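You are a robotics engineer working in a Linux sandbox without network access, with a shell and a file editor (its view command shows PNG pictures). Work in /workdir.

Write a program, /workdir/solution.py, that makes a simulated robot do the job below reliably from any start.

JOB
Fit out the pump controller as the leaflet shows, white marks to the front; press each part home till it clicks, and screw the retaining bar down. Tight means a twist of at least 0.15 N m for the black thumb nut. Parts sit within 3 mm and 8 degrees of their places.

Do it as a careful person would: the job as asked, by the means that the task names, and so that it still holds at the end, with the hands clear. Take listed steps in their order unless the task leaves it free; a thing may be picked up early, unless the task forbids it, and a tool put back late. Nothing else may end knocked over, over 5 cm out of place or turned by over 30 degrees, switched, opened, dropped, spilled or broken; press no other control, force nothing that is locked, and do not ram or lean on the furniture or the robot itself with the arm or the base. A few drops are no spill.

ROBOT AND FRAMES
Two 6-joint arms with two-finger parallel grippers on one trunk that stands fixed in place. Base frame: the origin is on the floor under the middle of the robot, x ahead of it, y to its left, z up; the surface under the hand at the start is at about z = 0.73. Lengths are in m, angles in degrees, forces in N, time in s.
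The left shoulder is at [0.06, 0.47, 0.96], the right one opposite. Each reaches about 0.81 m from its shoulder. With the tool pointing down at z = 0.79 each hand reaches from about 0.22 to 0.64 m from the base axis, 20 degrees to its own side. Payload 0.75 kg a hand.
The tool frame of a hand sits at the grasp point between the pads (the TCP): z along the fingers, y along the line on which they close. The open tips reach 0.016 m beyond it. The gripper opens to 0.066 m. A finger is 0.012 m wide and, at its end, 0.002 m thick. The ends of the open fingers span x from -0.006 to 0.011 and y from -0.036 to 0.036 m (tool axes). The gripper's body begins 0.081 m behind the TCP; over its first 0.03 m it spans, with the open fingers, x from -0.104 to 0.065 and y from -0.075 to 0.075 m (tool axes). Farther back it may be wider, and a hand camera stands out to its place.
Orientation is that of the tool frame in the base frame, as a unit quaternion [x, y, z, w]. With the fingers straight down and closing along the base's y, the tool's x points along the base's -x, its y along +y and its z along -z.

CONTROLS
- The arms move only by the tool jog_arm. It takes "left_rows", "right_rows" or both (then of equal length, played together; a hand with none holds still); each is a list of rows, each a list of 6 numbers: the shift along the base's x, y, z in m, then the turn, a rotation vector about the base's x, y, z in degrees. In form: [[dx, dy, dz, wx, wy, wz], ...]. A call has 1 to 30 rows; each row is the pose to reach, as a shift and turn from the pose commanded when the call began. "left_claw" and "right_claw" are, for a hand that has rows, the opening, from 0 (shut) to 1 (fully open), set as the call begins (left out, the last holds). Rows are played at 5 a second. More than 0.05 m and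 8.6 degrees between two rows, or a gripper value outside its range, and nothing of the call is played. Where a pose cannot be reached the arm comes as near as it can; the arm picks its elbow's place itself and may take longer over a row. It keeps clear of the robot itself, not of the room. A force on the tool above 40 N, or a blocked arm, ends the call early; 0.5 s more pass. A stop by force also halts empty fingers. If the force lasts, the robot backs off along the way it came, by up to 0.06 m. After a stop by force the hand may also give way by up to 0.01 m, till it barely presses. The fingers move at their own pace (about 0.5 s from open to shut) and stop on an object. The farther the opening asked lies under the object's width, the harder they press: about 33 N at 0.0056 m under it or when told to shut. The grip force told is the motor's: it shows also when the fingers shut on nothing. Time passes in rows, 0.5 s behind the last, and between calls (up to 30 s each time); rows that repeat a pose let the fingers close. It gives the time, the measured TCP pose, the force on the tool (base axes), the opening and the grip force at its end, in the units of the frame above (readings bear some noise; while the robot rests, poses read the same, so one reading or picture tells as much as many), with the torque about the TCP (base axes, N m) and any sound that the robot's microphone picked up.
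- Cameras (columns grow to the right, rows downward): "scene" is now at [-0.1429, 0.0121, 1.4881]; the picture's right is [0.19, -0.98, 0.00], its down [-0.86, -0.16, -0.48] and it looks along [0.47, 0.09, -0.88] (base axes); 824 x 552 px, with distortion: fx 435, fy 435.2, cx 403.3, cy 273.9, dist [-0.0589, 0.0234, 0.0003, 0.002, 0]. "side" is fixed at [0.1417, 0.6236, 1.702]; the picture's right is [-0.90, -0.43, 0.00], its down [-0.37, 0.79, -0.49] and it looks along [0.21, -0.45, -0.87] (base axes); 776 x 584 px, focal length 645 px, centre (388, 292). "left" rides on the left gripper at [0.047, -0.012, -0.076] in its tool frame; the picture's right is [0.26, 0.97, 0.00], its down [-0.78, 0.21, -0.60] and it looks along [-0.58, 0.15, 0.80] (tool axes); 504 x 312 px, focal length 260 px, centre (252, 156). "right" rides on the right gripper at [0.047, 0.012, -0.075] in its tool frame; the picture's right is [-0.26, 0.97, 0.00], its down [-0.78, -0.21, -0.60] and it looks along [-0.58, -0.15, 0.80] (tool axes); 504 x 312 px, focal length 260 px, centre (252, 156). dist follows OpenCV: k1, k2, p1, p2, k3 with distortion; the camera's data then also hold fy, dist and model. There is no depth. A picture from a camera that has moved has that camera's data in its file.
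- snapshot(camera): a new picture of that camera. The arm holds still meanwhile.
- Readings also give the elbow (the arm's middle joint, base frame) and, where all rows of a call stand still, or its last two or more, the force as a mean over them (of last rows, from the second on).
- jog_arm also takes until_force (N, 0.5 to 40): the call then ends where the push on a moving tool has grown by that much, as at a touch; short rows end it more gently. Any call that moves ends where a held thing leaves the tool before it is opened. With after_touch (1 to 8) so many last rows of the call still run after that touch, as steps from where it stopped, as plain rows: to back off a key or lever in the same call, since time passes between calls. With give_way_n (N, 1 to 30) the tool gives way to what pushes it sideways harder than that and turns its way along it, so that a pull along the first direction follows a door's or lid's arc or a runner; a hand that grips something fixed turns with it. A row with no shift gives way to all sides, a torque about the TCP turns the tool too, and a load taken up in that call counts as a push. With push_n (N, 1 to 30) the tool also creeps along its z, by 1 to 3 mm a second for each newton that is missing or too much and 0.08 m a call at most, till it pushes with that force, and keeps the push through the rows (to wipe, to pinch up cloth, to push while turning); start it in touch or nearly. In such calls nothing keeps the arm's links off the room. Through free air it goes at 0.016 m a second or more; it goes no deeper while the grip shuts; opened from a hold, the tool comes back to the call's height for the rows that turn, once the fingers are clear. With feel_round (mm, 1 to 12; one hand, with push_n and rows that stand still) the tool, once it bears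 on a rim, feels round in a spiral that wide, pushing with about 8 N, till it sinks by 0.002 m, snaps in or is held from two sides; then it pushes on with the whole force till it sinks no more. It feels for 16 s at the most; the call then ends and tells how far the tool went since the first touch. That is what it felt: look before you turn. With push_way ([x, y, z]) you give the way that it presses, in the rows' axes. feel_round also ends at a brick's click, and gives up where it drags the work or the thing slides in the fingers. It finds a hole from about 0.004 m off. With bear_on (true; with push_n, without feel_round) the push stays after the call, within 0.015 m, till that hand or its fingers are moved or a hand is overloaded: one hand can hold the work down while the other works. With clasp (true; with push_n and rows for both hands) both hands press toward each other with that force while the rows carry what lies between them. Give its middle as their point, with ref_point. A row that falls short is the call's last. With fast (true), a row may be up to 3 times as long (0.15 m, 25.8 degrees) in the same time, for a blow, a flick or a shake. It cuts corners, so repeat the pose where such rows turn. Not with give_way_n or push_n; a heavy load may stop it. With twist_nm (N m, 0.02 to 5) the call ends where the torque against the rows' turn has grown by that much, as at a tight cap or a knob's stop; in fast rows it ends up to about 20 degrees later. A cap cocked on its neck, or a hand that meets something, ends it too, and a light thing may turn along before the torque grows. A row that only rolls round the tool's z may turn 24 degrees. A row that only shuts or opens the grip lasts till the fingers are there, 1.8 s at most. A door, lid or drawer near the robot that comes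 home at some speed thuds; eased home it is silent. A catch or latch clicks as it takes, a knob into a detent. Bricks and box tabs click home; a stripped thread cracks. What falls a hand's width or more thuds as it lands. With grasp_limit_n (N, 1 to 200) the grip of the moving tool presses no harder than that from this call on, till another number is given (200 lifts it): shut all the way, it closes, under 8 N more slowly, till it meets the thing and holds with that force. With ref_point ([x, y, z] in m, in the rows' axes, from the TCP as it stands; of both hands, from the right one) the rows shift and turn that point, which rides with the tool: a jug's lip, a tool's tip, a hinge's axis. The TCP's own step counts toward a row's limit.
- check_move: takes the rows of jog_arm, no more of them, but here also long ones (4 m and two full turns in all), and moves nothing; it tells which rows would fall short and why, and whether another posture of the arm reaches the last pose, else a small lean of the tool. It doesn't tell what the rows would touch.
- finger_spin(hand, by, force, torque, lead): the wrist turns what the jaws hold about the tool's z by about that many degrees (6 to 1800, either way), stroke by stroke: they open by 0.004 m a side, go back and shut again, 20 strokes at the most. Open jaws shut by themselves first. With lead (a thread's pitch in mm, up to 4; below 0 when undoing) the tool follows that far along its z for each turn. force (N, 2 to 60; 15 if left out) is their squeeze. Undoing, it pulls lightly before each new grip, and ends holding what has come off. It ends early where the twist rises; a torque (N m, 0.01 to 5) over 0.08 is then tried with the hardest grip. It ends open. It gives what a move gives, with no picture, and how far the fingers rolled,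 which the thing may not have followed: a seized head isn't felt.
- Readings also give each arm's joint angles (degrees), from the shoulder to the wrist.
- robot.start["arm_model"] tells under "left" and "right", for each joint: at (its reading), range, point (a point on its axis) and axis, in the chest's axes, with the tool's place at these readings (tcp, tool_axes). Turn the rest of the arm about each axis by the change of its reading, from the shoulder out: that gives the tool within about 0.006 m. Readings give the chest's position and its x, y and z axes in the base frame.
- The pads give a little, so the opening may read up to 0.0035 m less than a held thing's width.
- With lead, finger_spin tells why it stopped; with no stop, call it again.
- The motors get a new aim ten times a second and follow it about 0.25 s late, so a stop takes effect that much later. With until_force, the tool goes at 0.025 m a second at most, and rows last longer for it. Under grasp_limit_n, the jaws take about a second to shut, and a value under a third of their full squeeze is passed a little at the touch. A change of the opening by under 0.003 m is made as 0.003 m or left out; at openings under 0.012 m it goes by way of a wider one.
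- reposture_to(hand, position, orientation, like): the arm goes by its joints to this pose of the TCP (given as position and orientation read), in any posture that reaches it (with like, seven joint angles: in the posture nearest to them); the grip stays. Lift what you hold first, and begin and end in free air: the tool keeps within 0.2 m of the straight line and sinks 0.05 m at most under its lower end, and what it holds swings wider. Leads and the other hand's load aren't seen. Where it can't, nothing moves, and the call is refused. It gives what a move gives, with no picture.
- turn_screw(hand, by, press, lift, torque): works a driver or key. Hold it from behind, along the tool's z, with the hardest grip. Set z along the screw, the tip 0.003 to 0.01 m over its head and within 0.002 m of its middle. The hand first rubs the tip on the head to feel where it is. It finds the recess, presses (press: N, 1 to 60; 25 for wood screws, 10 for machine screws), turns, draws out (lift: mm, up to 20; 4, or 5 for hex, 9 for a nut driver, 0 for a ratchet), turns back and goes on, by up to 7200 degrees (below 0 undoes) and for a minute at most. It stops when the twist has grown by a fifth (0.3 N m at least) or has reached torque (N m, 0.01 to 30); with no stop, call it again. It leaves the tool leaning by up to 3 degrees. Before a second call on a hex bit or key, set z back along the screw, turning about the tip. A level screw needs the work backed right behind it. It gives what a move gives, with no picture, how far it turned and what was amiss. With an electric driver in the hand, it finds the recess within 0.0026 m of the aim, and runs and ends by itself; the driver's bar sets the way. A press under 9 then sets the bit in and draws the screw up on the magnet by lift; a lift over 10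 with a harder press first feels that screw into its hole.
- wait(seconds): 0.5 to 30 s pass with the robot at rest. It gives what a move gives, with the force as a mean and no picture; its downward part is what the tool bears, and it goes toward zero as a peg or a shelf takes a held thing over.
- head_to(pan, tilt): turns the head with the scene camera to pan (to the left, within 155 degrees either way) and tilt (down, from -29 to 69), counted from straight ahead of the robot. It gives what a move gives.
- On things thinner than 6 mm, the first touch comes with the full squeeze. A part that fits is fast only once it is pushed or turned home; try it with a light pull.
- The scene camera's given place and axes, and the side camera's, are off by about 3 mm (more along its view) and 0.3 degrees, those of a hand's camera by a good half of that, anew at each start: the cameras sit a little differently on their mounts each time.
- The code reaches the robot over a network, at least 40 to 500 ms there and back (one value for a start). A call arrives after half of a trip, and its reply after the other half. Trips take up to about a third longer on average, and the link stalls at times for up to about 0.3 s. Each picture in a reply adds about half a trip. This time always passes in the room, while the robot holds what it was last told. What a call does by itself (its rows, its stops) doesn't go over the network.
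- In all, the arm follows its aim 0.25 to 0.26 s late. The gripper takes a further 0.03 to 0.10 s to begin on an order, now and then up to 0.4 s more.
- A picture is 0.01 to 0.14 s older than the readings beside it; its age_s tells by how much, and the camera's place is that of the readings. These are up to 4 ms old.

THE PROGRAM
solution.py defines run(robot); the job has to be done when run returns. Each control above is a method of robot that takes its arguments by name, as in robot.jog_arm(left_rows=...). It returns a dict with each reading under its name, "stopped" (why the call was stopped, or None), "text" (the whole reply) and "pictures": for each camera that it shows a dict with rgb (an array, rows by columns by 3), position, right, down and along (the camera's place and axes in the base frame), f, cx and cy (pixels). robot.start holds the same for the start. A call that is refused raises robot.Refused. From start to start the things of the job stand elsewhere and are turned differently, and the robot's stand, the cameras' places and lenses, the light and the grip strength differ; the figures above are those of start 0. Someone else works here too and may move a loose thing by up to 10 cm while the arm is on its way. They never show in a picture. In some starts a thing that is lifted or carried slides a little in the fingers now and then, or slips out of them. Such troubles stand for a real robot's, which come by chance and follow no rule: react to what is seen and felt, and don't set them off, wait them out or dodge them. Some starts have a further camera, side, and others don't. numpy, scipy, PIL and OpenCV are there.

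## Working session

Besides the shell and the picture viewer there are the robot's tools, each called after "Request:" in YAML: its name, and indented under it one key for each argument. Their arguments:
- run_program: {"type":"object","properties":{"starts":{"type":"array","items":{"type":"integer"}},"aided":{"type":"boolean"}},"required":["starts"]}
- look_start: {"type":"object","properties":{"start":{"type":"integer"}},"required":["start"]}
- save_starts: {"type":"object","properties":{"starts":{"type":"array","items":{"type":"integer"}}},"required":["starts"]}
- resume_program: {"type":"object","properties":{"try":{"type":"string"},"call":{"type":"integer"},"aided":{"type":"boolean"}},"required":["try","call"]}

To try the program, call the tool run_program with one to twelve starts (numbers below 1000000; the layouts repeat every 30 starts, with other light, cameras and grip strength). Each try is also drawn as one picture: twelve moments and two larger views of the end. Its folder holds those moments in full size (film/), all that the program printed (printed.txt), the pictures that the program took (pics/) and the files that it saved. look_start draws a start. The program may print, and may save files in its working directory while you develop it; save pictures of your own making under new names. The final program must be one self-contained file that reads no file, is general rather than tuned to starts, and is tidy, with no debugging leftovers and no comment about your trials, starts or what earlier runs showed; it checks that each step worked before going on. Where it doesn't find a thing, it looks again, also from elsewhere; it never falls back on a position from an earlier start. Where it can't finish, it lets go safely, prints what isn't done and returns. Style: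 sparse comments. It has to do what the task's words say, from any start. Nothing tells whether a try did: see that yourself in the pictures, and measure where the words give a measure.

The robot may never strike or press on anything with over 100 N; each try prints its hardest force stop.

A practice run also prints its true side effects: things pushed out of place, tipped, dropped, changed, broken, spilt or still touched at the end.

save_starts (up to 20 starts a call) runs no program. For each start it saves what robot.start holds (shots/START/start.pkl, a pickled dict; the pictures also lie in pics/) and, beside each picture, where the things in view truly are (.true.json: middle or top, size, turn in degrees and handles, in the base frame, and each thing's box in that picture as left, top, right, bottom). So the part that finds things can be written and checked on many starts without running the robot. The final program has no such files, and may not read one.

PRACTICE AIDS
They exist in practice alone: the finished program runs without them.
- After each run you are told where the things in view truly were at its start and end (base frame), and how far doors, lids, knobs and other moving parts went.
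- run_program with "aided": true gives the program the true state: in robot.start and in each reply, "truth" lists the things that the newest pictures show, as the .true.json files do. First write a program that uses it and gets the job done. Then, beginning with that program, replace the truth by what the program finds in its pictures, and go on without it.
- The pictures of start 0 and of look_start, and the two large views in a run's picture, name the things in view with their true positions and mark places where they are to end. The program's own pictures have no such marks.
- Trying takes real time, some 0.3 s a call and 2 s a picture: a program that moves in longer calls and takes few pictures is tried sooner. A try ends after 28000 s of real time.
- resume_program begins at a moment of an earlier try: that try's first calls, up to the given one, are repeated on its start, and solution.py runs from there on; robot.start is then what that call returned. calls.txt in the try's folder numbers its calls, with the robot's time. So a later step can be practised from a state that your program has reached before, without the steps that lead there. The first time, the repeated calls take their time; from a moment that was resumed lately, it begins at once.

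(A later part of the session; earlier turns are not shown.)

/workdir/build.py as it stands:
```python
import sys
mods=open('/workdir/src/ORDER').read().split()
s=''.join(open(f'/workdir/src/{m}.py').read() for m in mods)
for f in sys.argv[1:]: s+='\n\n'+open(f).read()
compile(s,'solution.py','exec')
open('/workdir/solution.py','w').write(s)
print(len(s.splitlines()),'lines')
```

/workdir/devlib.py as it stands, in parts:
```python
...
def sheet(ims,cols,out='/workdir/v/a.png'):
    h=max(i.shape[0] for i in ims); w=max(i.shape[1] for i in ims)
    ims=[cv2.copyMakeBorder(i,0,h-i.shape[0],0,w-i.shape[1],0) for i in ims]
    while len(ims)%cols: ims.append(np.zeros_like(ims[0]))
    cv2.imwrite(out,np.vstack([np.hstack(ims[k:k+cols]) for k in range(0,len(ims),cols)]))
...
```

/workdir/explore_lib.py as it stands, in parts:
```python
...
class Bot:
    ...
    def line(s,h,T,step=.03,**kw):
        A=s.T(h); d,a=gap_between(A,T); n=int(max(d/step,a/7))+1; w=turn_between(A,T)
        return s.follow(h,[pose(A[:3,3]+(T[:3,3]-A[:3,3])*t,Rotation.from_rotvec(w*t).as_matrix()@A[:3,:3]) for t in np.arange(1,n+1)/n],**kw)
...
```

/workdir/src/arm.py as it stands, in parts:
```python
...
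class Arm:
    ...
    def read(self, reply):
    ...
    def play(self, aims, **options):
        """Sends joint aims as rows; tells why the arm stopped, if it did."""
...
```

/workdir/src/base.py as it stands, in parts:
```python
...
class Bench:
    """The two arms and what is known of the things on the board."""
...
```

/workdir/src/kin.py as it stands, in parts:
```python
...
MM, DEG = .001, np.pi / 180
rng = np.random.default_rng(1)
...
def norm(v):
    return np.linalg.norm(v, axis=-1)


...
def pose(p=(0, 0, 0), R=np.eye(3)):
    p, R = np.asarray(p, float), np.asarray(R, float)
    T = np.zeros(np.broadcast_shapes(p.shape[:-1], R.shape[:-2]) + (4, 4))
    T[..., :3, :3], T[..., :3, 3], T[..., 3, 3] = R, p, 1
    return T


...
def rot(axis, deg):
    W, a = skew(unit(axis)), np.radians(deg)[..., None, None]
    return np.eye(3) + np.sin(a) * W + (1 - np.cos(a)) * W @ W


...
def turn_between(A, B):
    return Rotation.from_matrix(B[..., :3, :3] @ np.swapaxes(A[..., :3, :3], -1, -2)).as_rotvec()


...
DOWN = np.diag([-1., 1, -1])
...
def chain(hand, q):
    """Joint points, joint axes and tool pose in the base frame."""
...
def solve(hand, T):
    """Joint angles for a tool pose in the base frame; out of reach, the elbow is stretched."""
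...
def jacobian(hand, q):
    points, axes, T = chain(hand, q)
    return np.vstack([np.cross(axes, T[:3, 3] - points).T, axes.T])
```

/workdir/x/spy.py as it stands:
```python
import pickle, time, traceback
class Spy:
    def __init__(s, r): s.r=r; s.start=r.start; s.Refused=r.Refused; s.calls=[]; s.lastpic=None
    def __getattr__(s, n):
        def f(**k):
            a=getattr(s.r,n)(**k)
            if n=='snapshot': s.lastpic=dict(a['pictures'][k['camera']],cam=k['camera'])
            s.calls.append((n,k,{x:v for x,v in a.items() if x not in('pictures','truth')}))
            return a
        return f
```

Request:
run_program:
  starts: [0]

```text
start 0: the program crashed; ended at 35 s after 33 calls; force stops 0; side effects: none; picture: runs/007_start0/film.png
truly, at the start (base frame, m): retaining bar middle [0.287, 0.41, 0.756], turned -90.0 degrees; red plug-in card middle [0.417, 0.364, 0.793], turned -90.0 degrees; yellow plug-in card middle [0.417, 0.499, 0.793], turned -90.0 degrees; blue plug-in card middle [0.417, 0.411, 0.793], turned 90.0 degrees; black plug-in card middle [0.417, 0.319, 0.793], turned -90.0 degrees; orange plug-in card middle [0.417, 0.454, 0.793], turned -90.0 degrees; supply module middle [0.32, -0.301, 0.76], turned -42.0 degrees; amber relay middle [0.338, -0.108, 0.75], turned 18.0 degrees; amber relay middle [0.241, -0.135, 0.75], turned -10.0 degrees; green terminal plug middle [0.292, -0.118, 0.748], turned 179.0 degrees; grey terminal plug middle [0.305, -0.164, 0.748], turned 92.0 degrees; black thumb nut middle [0.254, -0.039, 0.747], turned 102.0 degrees; black thumb nut middle [0.263, 0.069, 0.747], turned 46.0 degrees; controller frame middle [0.392, 0.1, 0.807], turned -90.0 degrees; controller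 kit board middle [0.362, 0.1, 0.745], turned -90.0 degrees; controller leaflet middle [0.707, 0.328, 0.863], turned -90.0 degrees
truly, at the end (base frame, m): retaining bar middle [0.287, 0.41, 0.756], turned -90.0 degrees; red plug-in card middle [0.417, 0.364, 0.793], turned -90.0 degrees; yellow plug-in card middle [0.417, 0.499, 0.793], turned -90.0 degrees; blue plug-in card middle [0.417, 0.411, 0.793], turned 90.0 degrees; black plug-in card middle [0.417, 0.319, 0.793], turned -90.0 degrees; orange plug-in card middle [0.417, 0.454, 0.793], turned -90.0 degrees; supply module middle [0.32, -0.301, 0.76], turned -42.0 degrees; amber relay middle [0.338, -0.108, 0.75], turned 18.0 degrees; amber relay middle [0.241, -0.135, 0.75], turned -10.0 degrees; green terminal plug middle [0.292, -0.118, 0.748], turned 179.0 degrees; grey terminal plug middle [0.305, -0.164, 0.748], turned 92.0 degrees; black thumb nut middle [0.254, -0.039, 0.747], turned 102.0 degrees; black thumb nut middle [0.263, 0.069, 0.747], turned 46.0 degrees; yellow measuring lead middle [0.662, -0.372, 0.732]; controller frame middle [0.392, 0.1, 0.807], turned -90.0 degrees; controller kit board middle [0.362, 0.1, 0.745], turned -90.0 degrees
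  0.18 -0.05] 20.8
-1.00 [-0.29 -1.88 -0.28  0.1  -0.37 -0.15] [-0.71  0.88 -0.72 -1.1  -0.63 -0.85] [ 3.4  2.9 -1.8] [-0.03  0.17 -0.03] 21.9
-1.25 [-0.31 -2.1  -0.32  0.13 -0.52 -0.29] [-0.94  0.85 -0.93 -1.38 -0.73 -0.96] [ 1.4  1.3 -3.9] [-0.02  0.16 -0.04] 23.0
-1.50 [-0.02 -2.19 -0.04 -0.08 -0.44 -0.03] [-1.48  0.69 -1.46 -1.42 -1.06 -1.47] [ 4.   2.9 -1.4] [-0.07  0.18 -0.02] 24.1
-1.50 [-0.05 -2.1  -0.06 -0.04 -0.43 -0.06] [-1.45  0.6  -1.44 -1.46 -1.07 -1.44] [ 4.5  2.4 -1.2] [-0.02  0.2   0.  ] 25.3
-1.50 [-0.05 -2.08 -0.04 -0.01 -0.42 -0.04] [-1.45  0.58 -1.46 -1.49 -1.08 -1.46] [ 5.1  2.6 -2.3] [-0.07  0.15 -0.02] 26.4
 0.00 [ 0.12 -0.61  0.64  0.33 -0.15  0.17] [-0.12  0.61 -0.64 -0.33  0.15 -0.17] [ 0.1 -0.6  1.5] [ 0.08 -0.19  0.05] 27.5
 1.50 [ 0.26 -0.98  0.88 -0.01 -0.34  0.25] [1.24 2.48 0.62 1.51 1.84 1.25] [1.  0.  2.9] [ 0.   -0.13  0.03] 28.6
 1.50 [ 0.27 -1.02  0.75 -0.   -0.34  0.25] [1.23 2.52 0.75 1.5  1.84 1.25] [1.5 0.9 1.5] [-0.04 -0.08  0.04] 29.7
 1.50 [ 0.26 -1.03  0.72 -0.01 -0.35  0.25] [1.24 2.53 0.78 1.51 1.85 1.25] [0.5 0.4 1.2] [-0.02 -0.08  0.03] 30.8
 0.00 [-0.11 -2.01 -0.61 -0.01 -0.29 -0.15] [0.11 2.01 0.61 0.01 0.29 0.15] [ 1.1  1.3 -3.7] [-0.06  0.17 -0.03] 31.9
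-1.50 [ 0.17 -1.97 -0.66  0.01 -0.07  0.16] [-1.67  0.47 -0.84 -1.51 -1.43 -1.66] [ 2.   1.2 -2.4] [-0.09  0.18 -0.02] 33.0
-1.50 [ 0.17 -1.96 -0.58 -0.01 -0.08  0.14] [-1.67  0.46 -0.92 -1.49 -1.42 -1.64] [ 2.   1.6 -4. ] [-0.03  0.18  0.01] 34.1
-1.50 [ 0.16 -1.94 -0.57  0.02 -0.03  0.16] [-1.66  0.44 -0.93 -1.52 -1.47 -1.66] [ 3.1  2.1 -2.3] [-0.06  0.16  0.01] 35.2
Traceback (most recent call last):
  File "solution.py", line 810, in run
    arm.play([q0+np.array([5,0,0,0,0,0])*DEG]); show('x')
    ~~~~~~~~^^^^^^^^^^^^^^^^^^^^^^^^^^^^^^^^^^
  File "solution.py", line 614, in play
    self.read(self.robot.jog_arm(**{self.hand + '_rows': rows}, **options))
              ~~~~~~~~~~~~~~~~~~^^^^^^^^^^^^^^^^^^^^^^^^^^^^^^^^^^^^^^^^^^
  File "solution.py", line 792, in f
    a=getattr(s.r,n)(**k)
Refused: row 1 steps farther than a row can; nothing moved
```

```bash
cd /workdir && head -60 runs/007_start0/printed.txt
```

```text
time: 1.8
left_position: [0.3414, 0.3434, 1.0279]
left_orientation: [0.001, 1.0, 0.003, -0.008]
left_force: [-2.4, 0.6, -1.9]
left_ft_torque: [0.01, -0.19, 0.03]
left_finger_gap: 0.0659
left_grip_force: 0.2
left_joint angles: [24.1, -8.6, 0.0, 105.8, 0.1, 83.7, 24.0]
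left_elbow: [0.0729, 0.4639, 1.266]
right_position: [0.4194, -0.2005, 0.9362]
right_orientation: [0.0, 1.0, -0.011, -0.012]
right_force: [8.4, 6.7, -0.1]
right_ft_torque: [-0.1, 0.11, 0.01]
right_finger_gap: 0.0659
right_grip_force: 0.0
right_joint angles: [36.9, 21.8, 0.0, 83.8, -0.1, 76.3, 36.9]
right_elbow: [0.193, -0.37, 1.2159]
chest position: [-0.0001, -0.0001, 0.9601]
chest axes: [[1.0, 0.0, 0.0], [0.0, 1.0, 0.0], [0.0, 0.0, 1.0]]
head pan, tilt: [10.7, 61.2]
right hand would fall short: row 1 (row 1: the arm is stretched; short by 0.85 m and 0.0 degrees; no clear posture reaches the last pose from here)
start [-0.04 -1.8   0.06  0.11 -0.13 -0.04] [ 0.04  1.8  -0.06 -0.11  0.13  0.04] [ 8.4  6.7 -0.1] [-0.1   0.11  0.01] 1.8
 0.25 [ 0.19 -1.52 -0.06  0.05  0.12  0.2 ] [0.06 1.77 0.31 0.2  0.13 0.05] [6.7 5.2 0.4] [-0.06 -0.02  0.02] 3.1
 0.50 [ 0.18 -1.26  0.01  0.28  0.09  0.23] [0.32 1.76 0.49 0.22 0.41 0.27] [5.7 3.6 0.3] [ 0.02 -0.11  0.05] 4.2
 0.75 [ 0.14 -0.95 -0.22  0.45  0.19  0.22] [0.61 1.7  0.97 0.3  0.56 0.53] [ 2.6  1.5 -0.7] [ 0.08 -0.19  0.02] 5.3
 1.00 [ 0.26 -0.73 -0.07  0.   -0.05  0.38] [0.74 1.73 1.07 1.   1.05 0.62] [3.9 1.9 0.6] [ 0.13 -0.15  0.  ] 6.4
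 1.25 [ 0.33 -0.47 -0.11 -0.04  0.2   0.6 ] [0.92 1.72 1.36 1.29 1.05 0.65] [0.3 1.2 1.7] [-0.05 -0.09  0.03] 7.5
 1.50 [ 0.27 -0.48  0.03  0.09  0.07  0.56] [1.23 1.98 1.47 1.41 1.43 0.94] [-0.5 -0.5  2.1] [ 0.06 -0.15  0.04] 8.6
 1.50 [ 0.26 -0.48 -0.02  0.09  0.07  0.55] [1.24 1.98 1.52 1.41 1.43 0.95] [-0.7  0.1  0.7] [ 0.07 -0.18 -0.01] 9.7
 1.50 [ 0.26 -0.49 -0.04  0.09  0.07  0.55] [1.24 1.99 1.54 1.41 1.43 0.95] [-1.   0.1  2.6] [ 0.06 -0.18  0.01] 10.8
 1.25 [-0.   -0.74 -0.29 -0.17 -0.18  0.3 ] [1.25 1.99 1.54 1.42 1.43 0.95] [-4.7 -3.2 -1.2] [ 0.09 -0.04 -0.01] 12.0
 1.00 [-0.11 -1.07 -0.37  0.02 -0.23  0.16] [1.11 2.07 1.37 0.98 1.23 0.84] [-1.1 -0.4 -0.5] [-0.07  0.2   0.02] 13.1
 0.75 [ 0.01 -1.27 -0.1  -0.24 -0.47  0.13] [0.74 2.02 0.85 0.99 1.22 0.62] [-3.5 -1.8 -1.7] [0.04 0.06 0.  ] 14.2
 0.50 [-0.23 -1.51 -0.19  0.21 -0.55 -0.03] [0.73 2.01 0.69 0.29 1.05 0.53] [-1.   0.3 -2.9] [-0.09  0.19 -0.02] 15.3
 0.25 [-0.01 -1.78 -0.09 -0.07 -0.46  0.11] [0.26 2.03 0.34 0.32 0.71 0.14] [ 0.2  0.1 -1.9] [-0.02  0.05 -0.02] 16.4
 0.00 [-0.06 -1.97  0.07 -0.1  -0.51 -0.06] [ 0.06  1.97 -0.07  0.1   0.51  0.06] [ 3.8  4.2 -1.3] [-0.08  0.19  0.  ] 17.5
-0.25 [-0.26 -1.91 -0.14  0.07 -0.33 -0.3 ] [ 0.01  1.66 -0.11 -0.32  0.08  0.05] [ 4.7  3.4 -2. ] [-0.08  0.18 -0.05] 18.6
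-0.50 [-0.2  -2.15  0.18  0.01 -0.66 -0.33] [-0.3   1.65 -0.68 -0.51  0.16 -0.17] [ 3.7  3.3 -2.4] [-0.07  0.16 -0.04] 19.7
-0.75 [-0.37 -1.91 -0.07  0.05 -0.47 -0.58] [-0.38  1.16 -0.68 -0.8  -0.28 -0.17] [ 4.5  3.6 -2.1] [-0.05  0.18 -0.05] 20.8
-1.00 [-0.29 -1.88 -0.28  0.1  -0.37 -0.15] [-0.71  0.88 -0.72 -1.1  -0.63 -0.85] [ 3.4  2.9 -1.8] [-0.03  0.17 -0.03] 21.9
-1.25 [-0.31 -2.1  -0.32  0.13 -0.52 -0.29] [-0.94  0.85 -0.93 -1.38 -0.73 -0.96] [ 1.4  1.3 -3.9] [-0.02  0.16 -0.04] 23.0
-1.50 [-0.02 -2.19 -0.04 -0.08 -0.44 -0.03] [-1.48  0.69 -1.46 -1.42 -1.06 -1.47] [ 4.   2.9 -1.4] [-0.07  0.18 -0.02] 24.1
-1.50 [-0.05 -2.1  -0.06 -0.04 -0.43 -0.06] [-1.45  0.6  -1.44 -1.46 -1.07 -1.44] [ 4.5  2.4 -1.2] [-0.02  0.2   0.  ] 25.3
-1.50 [-0.05 -2.08 -0.04 -0.01 -0.42 -0.04] [-1.45  0.58 -1.46 -1.49 -1.08 -1.46] [ 5.1  2.6 -2.3] [-0.07  0.15 -0.02] 26.4
 0.00 [ 0.12 -0.61  0.64  0.33 -0.15  0.17] [-0.12  0.61 -0.64 -0.33  0.15 -0.17] [ 0.1 -0.6  1.5] [ 0.08 -0.19  0.05] 27.5
 1.50 [ 0.26 -0.98  0.88 -0.01 -0.34  0.25] [1.24 2.48 0.62 1.51 1.84 1.25] [1.  0.  2.9] [ 0.   -0.13  0.03] 28.6
 1.50 [ 0.27 -1.02  0.75 -0.   -0.34  0.25] [1.23 2.52 0.75 1.5  1.84 1.25] [1.5 0.9 1.5] [-0.04 -0.08  0.04] 29.7
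 1.50 [ 0.26 -1.03  0.72 -0.01 -0.35  0.25] [1.24 2.53 0.78 1.51 1.85 1.25] [0.5 0.4 1.2] [-0.02 -0.08  0.03] 30.8
 0.00 [-0.11 -2.01 -0.61 -0.01 -0.29 -0.15] [0.11 2.01 0.61 0.01 0.29 0.15] [ 1.1  1.3 -3.7] [-0.06  0.17 -0.03] 31.9
-1.50 [ 0.17 -1.97 -0.66  0.01 -0.07  0.16] [-1.67  0.47 -0.84 -1.51 -1.43 -1.66] [ 2.   1.2 -2.4] [-0.09  0.18 -0.02] 33.0
-1.50 [ 0.17 -1.96 -0.58 -0.01 -0.08  0.14] [-1.67  0.46 -0.92 -1.49 -1.42 -1.64] [ 2.   1.6 -4. ] [-0.03  0.18  0.01] 34.1
-1.50 [ 0.16 -1.94 -0.57  0.02 -0.03  0.16] [-1.66  0.44 -0.93 -1.52 -1.47 -1.66] [ 3.1  2.1 -2.3] [-0.06  0.16  0.01] 35.2
Traceback (most recent call last):
  File "solution.py", line 810, in run
    arm.play([q0+np.array([5,0,0,0,0,0])*DEG]); show('x')
    ~~~~~~~~^^^^^^^^^^^^^^^^^^^^^^^^^^^^^^^^^^
```

```bash
cd /workdir && cat > x/servo.py <<'E'
def run(robot):
    spy=Spy(robot); b=Bench(spy); arm=b.arms['right']; h='right'; out=[]
    for p,R in (([.42,-.2,.95],DOWN),([.55,-.2,.93],rot(Y,-40)@DOWN)):
        T=pose(p,R)
        arm.read(spy.reposture_to(hand=h,position=p,orientation=Rotation.from_matrix(R).as_quat().tolist())); arm.aim=solve(h,T); q0=arm.aim.copy()
        for i in range(110):
            n=[2,4,8,14][i%4]; amp=np.exp(rng.uniform(np.log(.15),np.log(4),6))*DEG
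            s=np.where(np.abs(arm.aim-q0)>2*DEG,-np.sign(arm.aim-q0),rng.choice([-1,1],6)); a0,qa=arm.aim.copy(),arm.q.copy()
            t=np.arange(1,n+1)/n
            if n==2: amp=np.minimum(amp,2.5*DEG)
            try: arm.play(list(a0+np.outer(t,amp*s))+[a0+amp*s])
            except robot.Refused: continue
            out.append((p[0],n,a0,qa,arm.aim.copy(),arm.q.copy(),arm.force,arm.torque))
    pickle.dump(out,open('servo.pkl','wb'))
E
python build.py x/spy.py x/servo.py
```

```text
812 lines
```

Request:
run_program:
  starts: [0]

```text
start 0: the program ran to its end; ended at 507 s after 222 calls; force stops 0; side effects: none; picture: runs/008_start0/film.png
truly, at the start (base frame, m): retaining bar middle [0.287, 0.41, 0.756], turned -90.0 degrees; red plug-in card middle [0.417, 0.364, 0.793], turned -90.0 degrees; yellow plug-in card middle [0.417, 0.499, 0.793], turned -90.0 degrees; blue plug-in card middle [0.417, 0.411, 0.793], turned 90.0 degrees; black plug-in card middle [0.417, 0.319, 0.793], turned -90.0 degrees; orange plug-in card middle [0.417, 0.454, 0.793], turned -90.0 degrees; supply module middle [0.32, -0.301, 0.76], turned -42.0 degrees; amber relay middle [0.338, -0.108, 0.75], turned 18.0 degrees; amber relay middle [0.241, -0.135, 0.75], turned -10.0 degrees; green terminal plug middle [0.292, -0.118, 0.748], turned 179.0 degrees; grey terminal plug middle [0.305, -0.164, 0.748], turned 92.0 degrees; black thumb nut middle [0.254, -0.039, 0.747], turned 102.0 degrees; black thumb nut middle [0.263, 0.069, 0.747], turned 46.0 degrees; controller frame middle [0.392, 0.1, 0.807], turned -90.0 degrees; controller kit board middle [0.362, 0.1, 0.745], turned -90.0 degrees; controller leaflet middle [0.707, 0.328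, 0.863], turned -90.0 degrees
truly, at the end (base frame, m): retaining bar middle [0.287, 0.41, 0.756], turned -90.0 degrees; red plug-in card middle [0.417, 0.364, 0.793], turned -90.0 degrees; yellow plug-in card middle [0.417, 0.499, 0.793], turned -90.0 degrees; blue plug-in card middle [0.417, 0.411, 0.793], turned 90.0 degrees; black plug-in card middle [0.417, 0.319, 0.793], turned -90.0 degrees; orange plug-in card middle [0.417, 0.454, 0.793], turned -90.0 degrees; supply module middle [0.32, -0.301, 0.76], turned -42.0 degrees; amber relay middle [0.338, -0.108, 0.75], turned 18.0 degrees; amber relay middle [0.241, -0.135, 0.75], turned -10.0 degrees; green terminal plug middle [0.292, -0.118, 0.748], turned 179.0 degrees; grey terminal plug middle [0.305, -0.164, 0.748], turned 92.0 degrees; black thumb nut middle [0.254, -0.039, 0.747], turned 102.0 degrees; black thumb nut middle [0.263, 0.069, 0.747], turned 46.0 degrees; yellow measuring lead middle [0.662, -0.372, 0.732]; blue measuring lead middle [0.661, -0.425, 0.732]; yellow test plug middle [0.792, -0.358, 0.736], turned -90.0 degrees
```

```bash
cd /workdir && cat > t.py <<'E'
from devlib import *
import glob
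O=pickle.load(open(sorted(glob.glob('runs/*/servo.pkl'))[-1],'rb'))
ims=[]
for px in (.42,.55):
  for j in range(6):
    im=np.full((400,600,3),255,'u1')
    for v in np.arange(-3,2.1,.5): cv2.line(im,(0,int(160-v*80)),(600,int(160-v*80)),(220,220,220) if v else (0,0,0))
    for v in range(-4,5): cv2.line(im,(300+v*70,0),(300+v*70,400),(220,220,220) if v else (0,0,0))
    for p,n,a0,q0,a1,q1,F,M in O:
        if p!=px: continue
        cv2.circle(im,(int(300+(q1-q0)[j]/DEG*70),int(160-(a1-q1)[j]/DEG*80)),3,{2:(0,0,255),4:(0,160,255),8:(0,160,0),14:(255,0,0)}[n],-1)
    cv2.putText(im,f'{px} joint {j+1}: lag vs movement',(4,14),0,.5,(0,0,0)); ims.append(im)
sheet(ims,3)
E
python t.py
```

```text
(no output)
```

View /workdir/v/a.png

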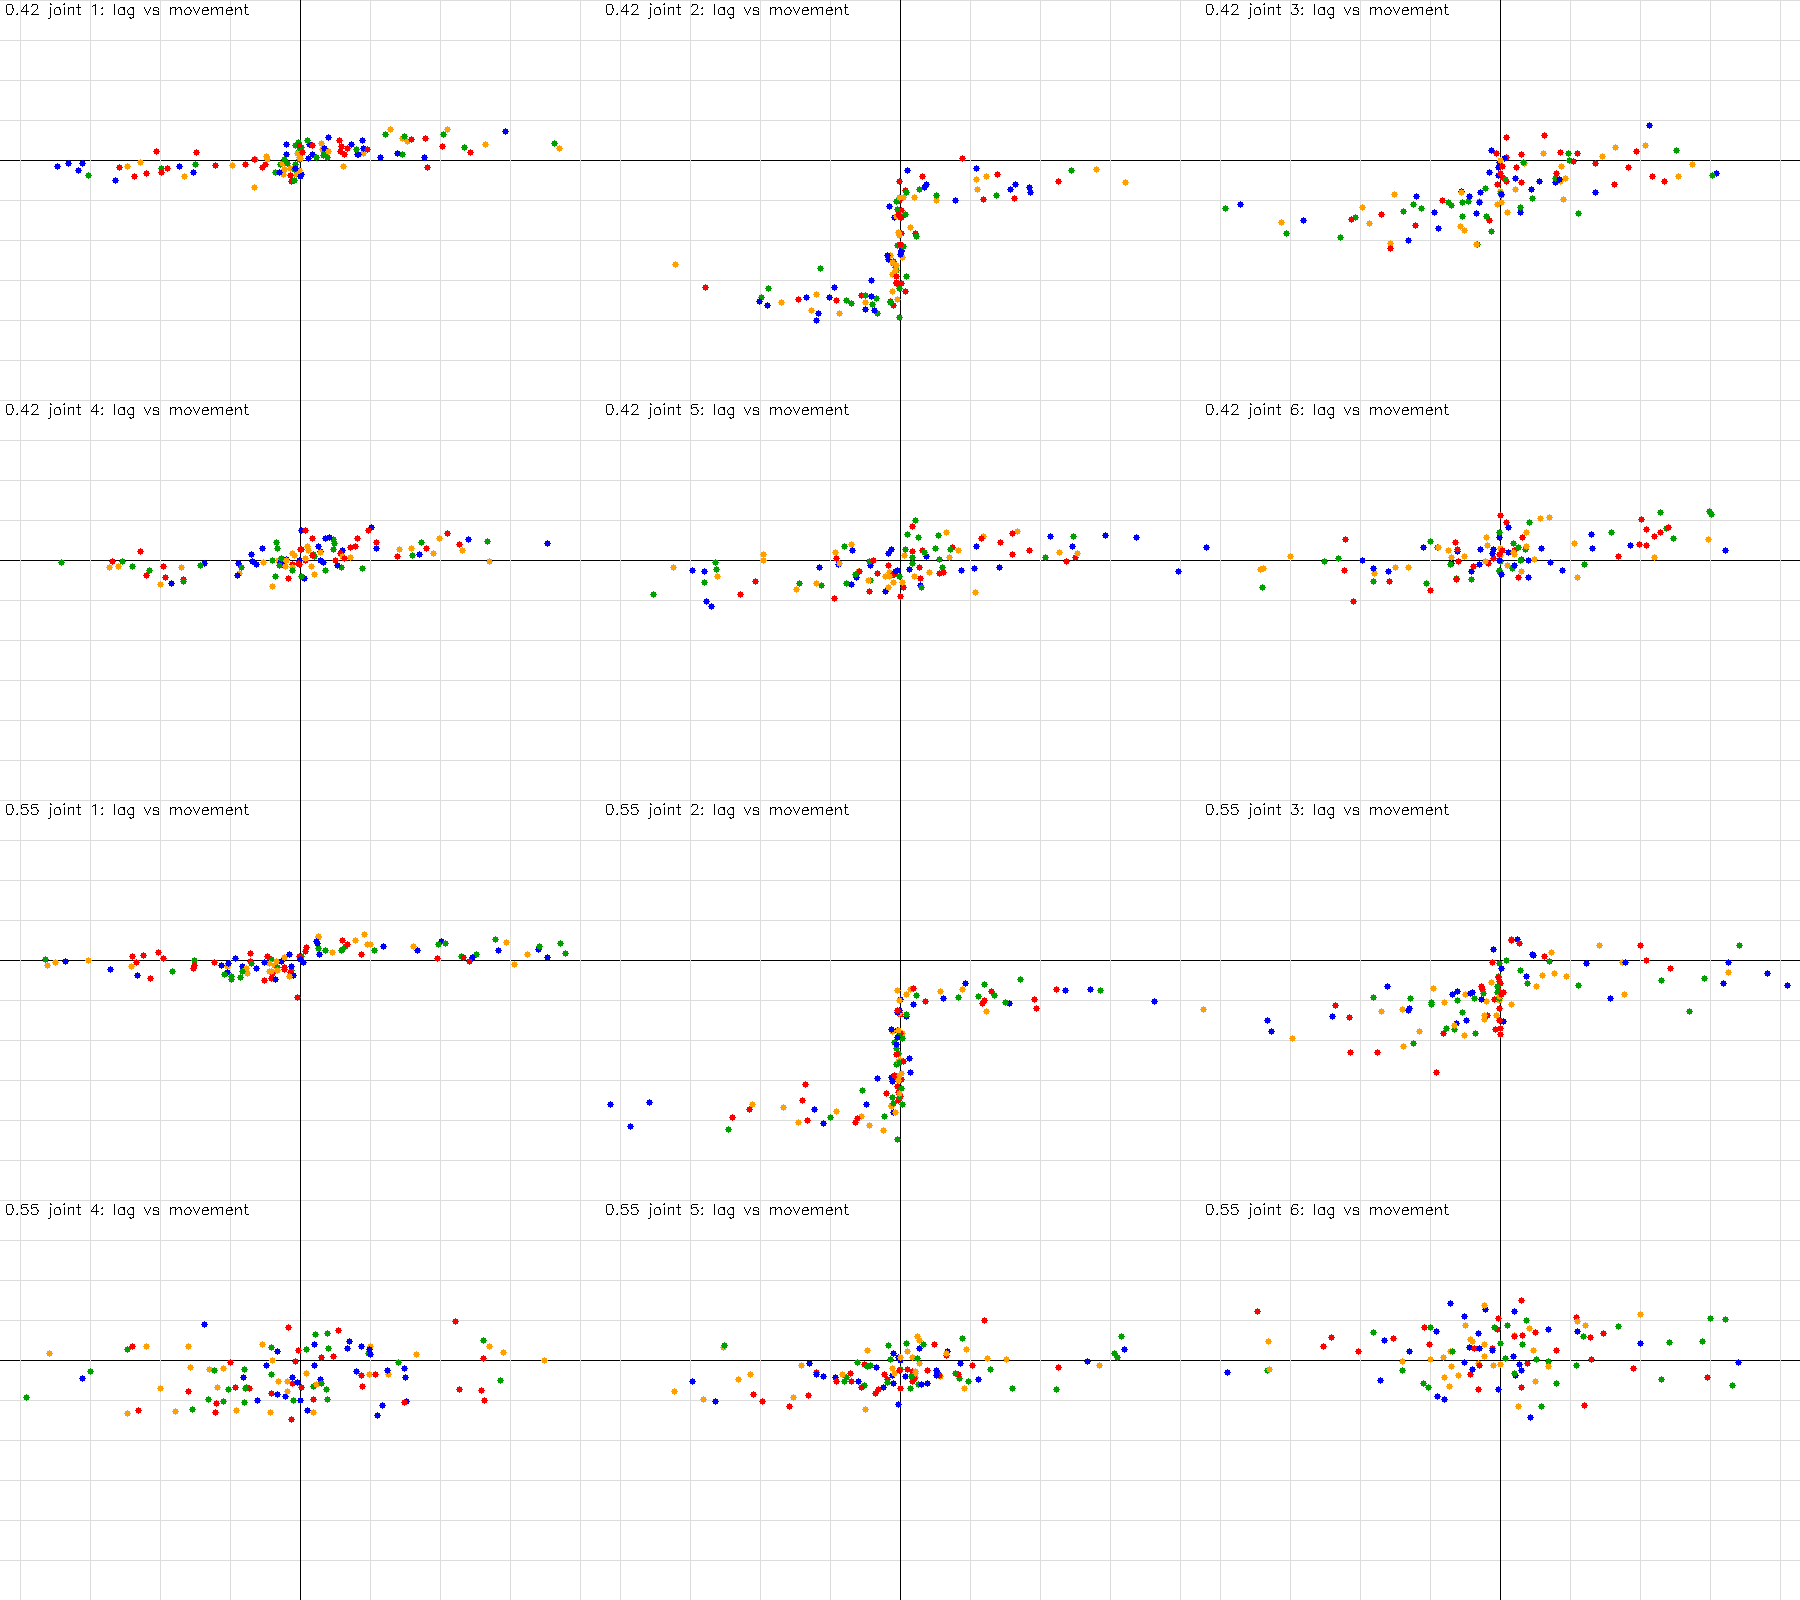

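```bash
cd /workdir && cat > t.py <<'E'
from devlib import *
import glob
O=pickle.load(open(sorted(glob.glob('runs/*/servo.pkl'))[-1],'rb'))
for px in (.42,.55):
    S=[o for o in O if o[0]==px]; dq=np.array([o[5]-o[3] for o in S])/DEG; lag=np.array([o[4]-o[5] for o in S])/DEG
    res=lag.copy()
    for j in range(6):
        up,dn=dq[:,j]>.15,dq[:,j]<-.15
        u,d=lag[up,j].mean(),lag[dn,j].mean(); res[:,j]=np.where(up,lag[:,j]-u,np.where(dn,lag[:,j]-d,np.nan)); print(j,round(u,2),round(d,2),np.nanstd(res[:,j]).round(2),end=' | ')
    print()
    import numpy.ma as ma
    print(ma.corrcoef(ma.masked_invalid(res).T).round(2))
    print('autocorr',[round(ma.corrcoef(ma.masked_invalid(res[1:,j]),ma.masked_invalid(res[:-1,j]))[0,1],2) for j in range(6)])
    ok=np.all(np.isfinite(res[:,:3]),1); J=jacobian('right',S[0][5]); c=np.nan_to_num(res[ok])*DEG@J.T
    print('cart',c[:,:3].std(0)*1000,c[:,3:].std(0)/DEG, 'indep',np.sqrt((J**2)@(np.nanstd(res,0)*DEG)**2)*([1000]*3+[57.3]*3))
    # torque-based lag
    F=np.array([np.r_[o[6],o[7]] for o in S]); tau=-np.einsum('nij,ni->nj',np.array([jacobian('right',o[5]) for o in S]),F)
    for j in range(6):
        A=np.c_[F,np.ones(len(F))]; x=np.linalg.lstsq(A,lag[:,j],rcond=None)[0]; print(j,x.round(3),lag[:,j].std().round(2),(lag[:,j]-A@x).std().round(2))
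E
python t.py
```

```text
0 0.16 -0.08 0.11 | 1 -0.36 -1.7 0.2 | 2 -0.14 -0.67 0.23 | 3 0.12 -0.07 0.13 | 4 0.07 -0.18 0.2 | 5 0.18 -0.04 0.2 | 
[[1.0 -0.3 0.15 -0.31 -0.25 0.49]
 [-0.3 1.0 -0.65 0.14 0.54 -0.26]
 [0.15 -0.65 1.0 0.12 -0.69 0.12]
 [-0.31 0.14 0.12 1.0 0.01 -0.3]
 [-0.25 0.54 -0.69 0.01 1.0 -0.07]
 [0.49 -0.26 0.12 -0.3 -0.07 1.0]]
autocorr [np.float64(-0.04), np.float64(-0.1), np.float64(-0.06), np.float64(0.03), np.float64(-0.19), np.float64(0.12)]
cart [0.844 0.824 1.127] [0.153 0.215 0.154] indep [1.204 1.094 1.923 0.236 0.301 0.233]
0 [ 0.048 -0.066 -0.001  0.067  0.174  0.119  0.038] 0.16 0.15
1 [-0.074 -0.034  0.209 -0.324 -0.302 -0.098 -0.805] 0.6 0.17
2 [ 0.078 -0.038  0.099  0.504 -0.423 -1.435 -0.384] 0.34 0.21
3 [ 0.002  0.     0.009 -1.027 -0.914  0.836  0.028] 0.16 0.12
4 [-0.03   0.046  0.025  0.338 -0.681  1.208 -0.041] 0.23 0.19
5 [ 0.018 -0.028 -0.001  0.171  0.108  3.242  0.09 ] 0.23 0.21
0 0.14 -0.08 0.09 | 1 -0.45 -1.89 0.14 | 2 -0.11 -0.68 0.24 | 3 -0.1 -0.25 0.29 | 4 -0.06 -0.23 0.2 | 5 0.1 0.09 0.32 | 
[[1.0 -0.05 0.09 -0.47 0.08 0.37]
 [-0.05 1.0 -0.68 0.22 0.3 -0.21]
 [0.09 -0.68 1.0 -0.47 -0.5 0.45]
 [-0.47 0.22 -0.47 1.0 0.23 -0.86]
 [0.08 0.3 -0.5 0.23 1.0 -0.3]
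 [0.37 -0.21 0.45 -0.86 -0.3 1.0]]
autocorr [np.float64(0.02), np.float64(0.21), np.float64(0.08), np.float64(-0.13), np.float64(0.11), np.float64(0.09)]
cart [0.969 0.883 1.127] [0.178 0.154 0.151] indep [1.17  1.242 2.071 0.359 0.286 0.314]
0 [ 0.051 -0.068 -0.001 -0.052 -0.249 -0.088  0.012] 0.15 0.14
1 [-0.036 -0.042  0.192 -0.515 -0.014  0.884 -0.942] 0.61 0.17
2 [ 0.036  0.04   0.097 -0.123 -0.1    1.558 -0.345] 0.35 0.22
3 [-0.01   0.036  0.042 -0.449 -0.894 -0.484 -0.149] 0.3 0.27
4 [ 0.003  0.015  0.023  1.097 -1.241 -1.388 -0.125] 0.21 0.17
5 [ 0.014 -0.036 -0.034 -0.416  1.943  2.324  0.075] 0.31 0.29
```

```bash
cd /workdir && cat > t.py <<'E'
from devlib import *
import glob
from scipy.optimize import least_squares
O=pickle.load(open(sorted(glob.glob('runs/*/servo.pkl'))[-1],'rb'))
for px in (.42,.55):
    S=[o for o in O if o[0]==px]; dq=np.array([o[5]-o[3] for o in S])/DEG; lag=np.array([o[4]-o[5] for o in S])/DEG; da=np.array([o[4]-o[2] for o in S])/DEG
    moved=np.abs(dq)>.15; J=jacobian('right',S[0][5]); c=da*DEG@J.T
    # lag = f(sign) + share_i * da_i / size_i
    f=np.array([[lag[dq[:,j]<-.15,j].mean(),lag[dq[:,j]>.15,j].mean()] for j in range(6)])
    for it in range(30):
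        r=(lag-np.where(dq>0,f[:,1],f[:,0]))*moved; sh=(r*da).sum(1)/(da*da*moved).sum(1)
        l2=lag-sh[:,None]*da
        f=np.array([[l2[dq[:,j]<-.15,j].mean(),l2[dq[:,j]>.15,j].mean()] for j in range(6)])
    r=(l2-np.where(dq>0,f[:,1],f[:,0])); print(f.T.round(2),[r[moved[:,j],j].std().round(2) for j in range(6)])
    print(np.percentile(sh*norm(c[:,:3])*1000,[0,10,25,50,75,90,100]),np.percentile(sh*norm(c[:,3:])/DEG,[0,10,25,50,75,90,100]))
    # rounding of the rows
    rows=np.array([np.r_[(chain('right',o[4])[2]-chain('right',o[2])[2])[:3,3]*1000,turn_between(chain('right',o[2])[2],chain('right',o[4])[2])/DEG] for o in S])
    res=np.where(moved,lag-np.where(dq>0,f[:,1],f[:,0]),0); cart=res*DEG@J.T*([1000]*3+[57.3]*3); ok=moved[:,:3].all(1)
    print(np.c_[rows,cart][ok][:24].round(1))
E
python t.py
```

```text
[[ 0.05 -1.6  -0.54  0.02 -0.05  0.09]
 [ 0.04 -0.54 -0.26  0.01 -0.05  0.03]] [np.float64(0.1), np.float64(0.15), np.float64(0.17), np.float64(0.11), np.float64(0.16), np.float64(0.14)]
[-2.213  0.535  0.981  1.523  2.42   2.883  4.267] [-0.264  0.085  0.15   0.258  0.423  0.589  0.844]
[[ -6.8  11.4 -20.   -0.6   1.6   3.7   0.   -0.2  -3.3  -0.3   0.3   0.1]
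 [ -4.3  22.2   9.    2.   -2.5   0.    1.    1.3   2.7   0.5  -0.6  -0.2]
 [  8.   -7.5   4.9   0.4  -0.2  -0.9   0.4  -0.5   1.5   0.2  -0.1  -0.3]
 [  1.3 -22.2  -7.4  -1.8   0.2  -1.3  -1.   -2.2  -1.3  -0.1   0.   -0.1]
 [ -0.9  -1.  -13.   -2.9   1.    1.5  -0.1  -1.   -2.4  -0.5   0.3   0.3]
 [ -6.2  19.7   6.6   0.7  -0.6   2.   -0.6   2.   -0.9  -0.   -0.3   0.2]
 [  3.1  -6.3 -10.4  -1.2   2.5  -1.1   1.9  -2.4  -0.9  -0.2   0.3  -0.4]
 [ -5.1  10.5  -1.8  -0.1  -0.2   1.4  -0.9   0.7   0.   -0.2   0.1   0.2]
 [ 24.  -25.4   8.8   0.4  -4.5  -2.5   1.   -2.    0.    0.   -0.2  -0.2]
 [ -3.3   9.4  -1.1   0.4   0.2   2.7   1.5   1.1  -0.9   0.   -0.1   0.3]
 [ -2.1   6.6  12.2   1.5  -1.2   0.3   0.7   1.1   2.3   0.2  -0.3   0.1]
 [ -1.3   6.3  -6.4   1.    0.5  -0.3  -0.9   1.3  -2.6   0.2   0.3  -0.1]
 [ 15.  -23.    4.8   0.1  -0.4  -3.    0.6  -0.6   1.    0.1  -0.1  -0.1]
 [ -7.4  -5.2  16.2  -3.   -1.5   5.9  -0.3  -0.2   0.8  -0.   -0.    0.5]
 [-10.5   5.9  -3.8  -0.5   1.8   0.3  -1.4   0.   -3.2  -0.2   0.7   0.2]
 [ -9.8 -11.5   8.9  -0.3   1.9  -1.2  -1.1  -1.6  -0.4  -0.    0.3  -0.2]
 [-20.8   0.4 -23.1  -2.9   4.1  -0.6  -0.9  -2.   -2.7  -0.5   0.7  -0.3]
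 [ 25.1 -20.3  21.6   1.1  -4.5  -2.    1.   -2.3   1.   -0.2  -0.3  -0.1]
 [  4.7  10.8  15.9   4.5  -1.7  -0.5   0.7   0.    1.5   0.3  -0.4  -0.1]
 [ -6.5  -4.4  -0.1  -0.3   1.4   0.4   0.2  -0.3   0.2  -0.1   0.4   0.2]
 [-12.8  -0.7 -11.5  -3.1   3.6  -2.4  -0.4   0.4  -0.7  -0.1  -0.    0. ]
 [  9.4 -11.  -11.2  -0.3   2.9  -1.9   0.4  -0.4  -0.8   0.1   0.5   0. ]
 [-18.6   9.9   1.8  -2.   -1.1   8.4  -1.1  -0.3  -0.7  -0.1  -0.1   0.4]
 [ 17.8  -9.2  10.2   1.2  -2.1  -2.7   1.4  -0.6   2.6   0.3  -0.4  -0.3]]
[[-0.01 -1.78 -0.59 -0.17 -0.15  0.15]
 [ 0.03 -0.58 -0.2  -0.19 -0.13 -0.  ]] [np.float64(0.14), np.float64(0.14), np.float64(0.19), np.float64(0.23), np.float64(0.16), np.float64(0.27)]
[-4.506 -0.434  0.628  1.443  2.444  3.623  4.475] [-0.571 -0.074  0.078  0.212  0.34   0.505  0.876]
[[ 18.2 -12.2  19.6  -0.8  -3.4  -0.7   0.    0.4   1.6   0.3  -0.2  -0.1]
 [ -2.1 -20.7  27.1   0.1  -0.7  -3.   -0.2  -2.1  -0.9  -0.3  -0.   -0.2]
 [ 13.3   3.2  13.4   1.9  -1.   -1.1   1.7  -0.3   0.2   0.2   0.   -0.2]
 [-24.9  16.4 -32.1  -1.5   3.4   2.5  -1.    0.5  -3.   -0.    0.5  -0. ]
 [  9.9  -1.4 -10.   -0.6  -0.1  -0.4   1.   -2.   -1.8   0.    0.1  -0.4]
 [-13.6  13.4  21.1   0.4  -1.7   0.7  -0.9  -0.7   1.    0.1  -0.2  -0. ]
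 [ 14.2 -15.4  21.    4.2  -0.6  -4.4   3.2   1.1   2.3   0.5  -0.1  -0.1]
 [  4.2  -8.7 -27.4  -5.2   0.8   1.2   0.2  -1.1  -1.4  -0.5   0.1  -0. ]
 [-17.5  -9.6 -48.2  -4.1   5.2   0.3  -0.5   0.6  -1.9   0.1   0.3  -0.1]
 [ -3.2  11.6  10.5   1.2  -0.4   0.9  -1.3   1.8   2.5   0.1  -0.2   0.3]
 [-25.7   8.8 -34.8  -3.4   3.6   2.4  -1.4   1.5  -3.1  -0.2   0.3   0.3]
 [-14.6  23.6  19.7   0.2  -1.4   2.9   0.5   2.2   2.5   0.1  -0.3   0.1]
 [ -0.9   2.4 -29.6   0.8   2.2  -1.5  -0.8  -0.9  -1.8  -0.    0.2  -0.3]
 [ 18.9   1.8  28.4   2.8  -3.4  -0.6   2.4   1.5   2.6   0.3  -0.4  -0. ]
 [ -3.4   1.6  -3.3   2.1   0.3   1.2  -0.5   0.    0.2   0.2  -0.1   0.2]
 [  4.9 -10.4   5.9  -1.7  -0.   -1.2  -0.    0.   -1.9   0.2   0.1  -0.1]
 [-12.2  -7.2 -20.6  -1.4   1.6  -0.6   0.1   0.9  -0.6  -0.1  -0.1   0.1]
 [ 28.  -11.   35.1   1.1  -5.1  -0.1   0.9  -0.6   2.9  -0.   -0.4  -0. ]
 [ -4.7  32.4  41.9   2.7  -4.3   3.8   1.9   1.1   3.3   0.2  -0.2   0.2]
 [  9.6  -6.1  21.3   0.4  -1.8  -0.9   0.8  -0.5   1.4  -0.2  -0.1   0. ]
 [-12.7  -0.1 -38.4  -4.6   3.2   2.6  -0.7  -0.4  -3.   -0.4   0.2   0.1]
 [ -4.3   0.3  29.2   0.8  -2.1   0.9  -2.2   0.8   0.2   0.2   0.    0.1]
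 [ -7.6   6.   17.    1.   -0.2   1.2  -2.3   0.6  -0.5  -0.2   0.1   0.2]
 [-14.6  27.6 -19.3   0.    1.3   5.3  -0.7   1.   -2.1   0.1   0.2   0.4]]
```

```bash
cd /workdir && cat > x/servo.py <<'E'
def run(robot):
    spy=Spy(robot); b=Bench(spy); arm=b.arms['right']; h='right'; out=[]
    for p,R in (([.42,-.2,.95],DOWN),):
        T=pose(p,R)
        arm.read(spy.reposture_to(hand=h,position=p,orientation=Rotation.from_matrix(R).as_quat().tolist())); arm.aim=solve(h,T); q0=arm.aim.copy()
        for i in range(160):
            v=i%4; n=3; amp=rng.uniform(.6,2,6)*DEG*[1,1.5,1.3,1,1,1]
            s=np.where(np.abs(arm.aim-q0)>1.5*DEG,-np.sign(arm.aim-q0),rng.choice([-1,1],6)); a0,qa=arm.aim.copy(),arm.q.copy()
            t=np.arange(1,n+1)/n; g=a0+amp*s; e=np.eye(6)[5]*DEG
            tail=[[g,g,g],[g+2*e,g,g],[g+1.2*e,g-1.2*e,g],[g+6*e,g,g]][v]
            try: arm.play(list(a0+np.outer(t,amp*s))+tail)
            except robot.Refused: continue
            out.append((p[0],v,a0,qa,arm.aim.copy(),arm.q.copy(),arm.force,arm.torque))
    pickle.dump(out,open('servo.pkl','wb'))
    for v in range(4):
        S=[o for o in out if o[1]==v]; dq=np.array([o[5]-o[3] for o in S])/DEG; lag=np.array([o[4]-o[5] for o in S])/DEG
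        print(v,[(round(float(lag[dq[:,j]<-.15,j].mean()),2),round(float(lag[dq[:,j]>.15,j].mean()),2),round(float(np.r_[[x-x.mean() for x in [lag[dq[:,j]<-.15,j]]][0],[x-x.mean() for x in [lag[dq[:,j]>.15,j]]][0]].std()),3)) for j in range(6)])
E
python build.py x/spy.py x/servo.py
```

```text
815 lines
```

Request:
run_program:
  starts: [0]

```text
start 0: the program ran to its end; ended at 307 s after 161 calls; force stops 0; side effects: none; picture: runs/009_start0/film.png
truly, at the start (base frame, m): retaining bar middle [0.287, 0.41, 0.756], turned -90.0 degrees; red plug-in card middle [0.417, 0.364, 0.793], turned -90.0 degrees; yellow plug-in card middle [0.417, 0.499, 0.793], turned -90.0 degrees; blue plug-in card middle [0.417, 0.411, 0.793], turned 90.0 degrees; black plug-in card middle [0.417, 0.319, 0.793], turned -90.0 degrees; orange plug-in card middle [0.417, 0.454, 0.793], turned -90.0 degrees; supply module middle [0.32, -0.301, 0.76], turned -42.0 degrees; amber relay middle [0.338, -0.108, 0.75], turned 18.0 degrees; amber relay middle [0.241, -0.135, 0.75], turned -10.0 degrees; green terminal plug middle [0.292, -0.118, 0.748], turned 179.0 degrees; grey terminal plug middle [0.305, -0.164, 0.748], turned 92.0 degrees; black thumb nut middle [0.254, -0.039, 0.747], turned 102.0 degrees; black thumb nut middle [0.263, 0.069, 0.747], turned 46.0 degrees; controller frame middle [0.392, 0.1, 0.807], turned -90.0 degrees; controller kit board middle [0.362, 0.1, 0.745], turned -90.0 degrees; controller leaflet middle [0.707, 0.328, 0.863], turned -90.0 degrees
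truly, at the end (base frame, m): retaining bar middle [0.287, 0.41, 0.756], turned -90.0 degrees; red plug-in card middle [0.417, 0.364, 0.793], turned -90.0 degrees; yellow plug-in card middle [0.417, 0.499, 0.793], turned -90.0 degrees; blue plug-in card middle [0.417, 0.411, 0.793], turned 90.0 degrees; black plug-in card middle [0.417, 0.319, 0.793], turned -90.0 degrees; orange plug-in card middle [0.417, 0.454, 0.793], turned -90.0 degrees; supply module middle [0.32, -0.301, 0.76], turned -42.0 degrees; amber relay middle [0.338, -0.108, 0.75], turned 18.0 degrees; amber relay middle [0.241, -0.135, 0.75], turned -10.0 degrees; green terminal plug middle [0.292, -0.118, 0.748], turned 179.0 degrees; grey terminal plug middle [0.305, -0.164, 0.748], turned 92.0 degrees; black thumb nut middle [0.254, -0.039, 0.747], turned 102.0 degrees; black thumb nut middle [0.263, 0.069, 0.747], turned 46.0 degrees; controller frame middle [0.392, 0.1, 0.807], turned -90.0 degrees; controller kit board middle [0.362, 0.1, 0.745], turned -90.0 degrees; yellow measuring lead middle [0.662, -0.372, 0.732]
0 [(-0.08, 0.05, 0.09), (-1.81, -0.3, 0.149), (-0.76, -0.02, 0.247), (-0.12, 0.11, 0.125), (-0.25, 0.13, 0.197), (-0.08, 0.17, 0.157)]
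1 [(-0.09, 0.03, 0.092), (-1.69, -0.35, 0.122), (-0.76, -0.21, 0.199), (0.01, 0.06, 0.092), (0.0, 0.03, 0.16), (-0.24, -0.17, 0.155)]
2 [(-0.12, 0.08, 0.084), (-1.68, -0.46, 0.094), (-0.69, -0.28, 0.16), (-0.03, 0.04, 0.111), (-0.02, 0.09, 0.148), (0.26, 0.25, 0.145)]
3 [(-0.12, 0.07, 0.083), (-1.71, -0.48, 0.113), (-0.65, -0.15, 0.175), (-0.02, 0.06, 0.087), (-0.09, 0.07, 0.137), (-0.2, -0.2, 0.169)]
```

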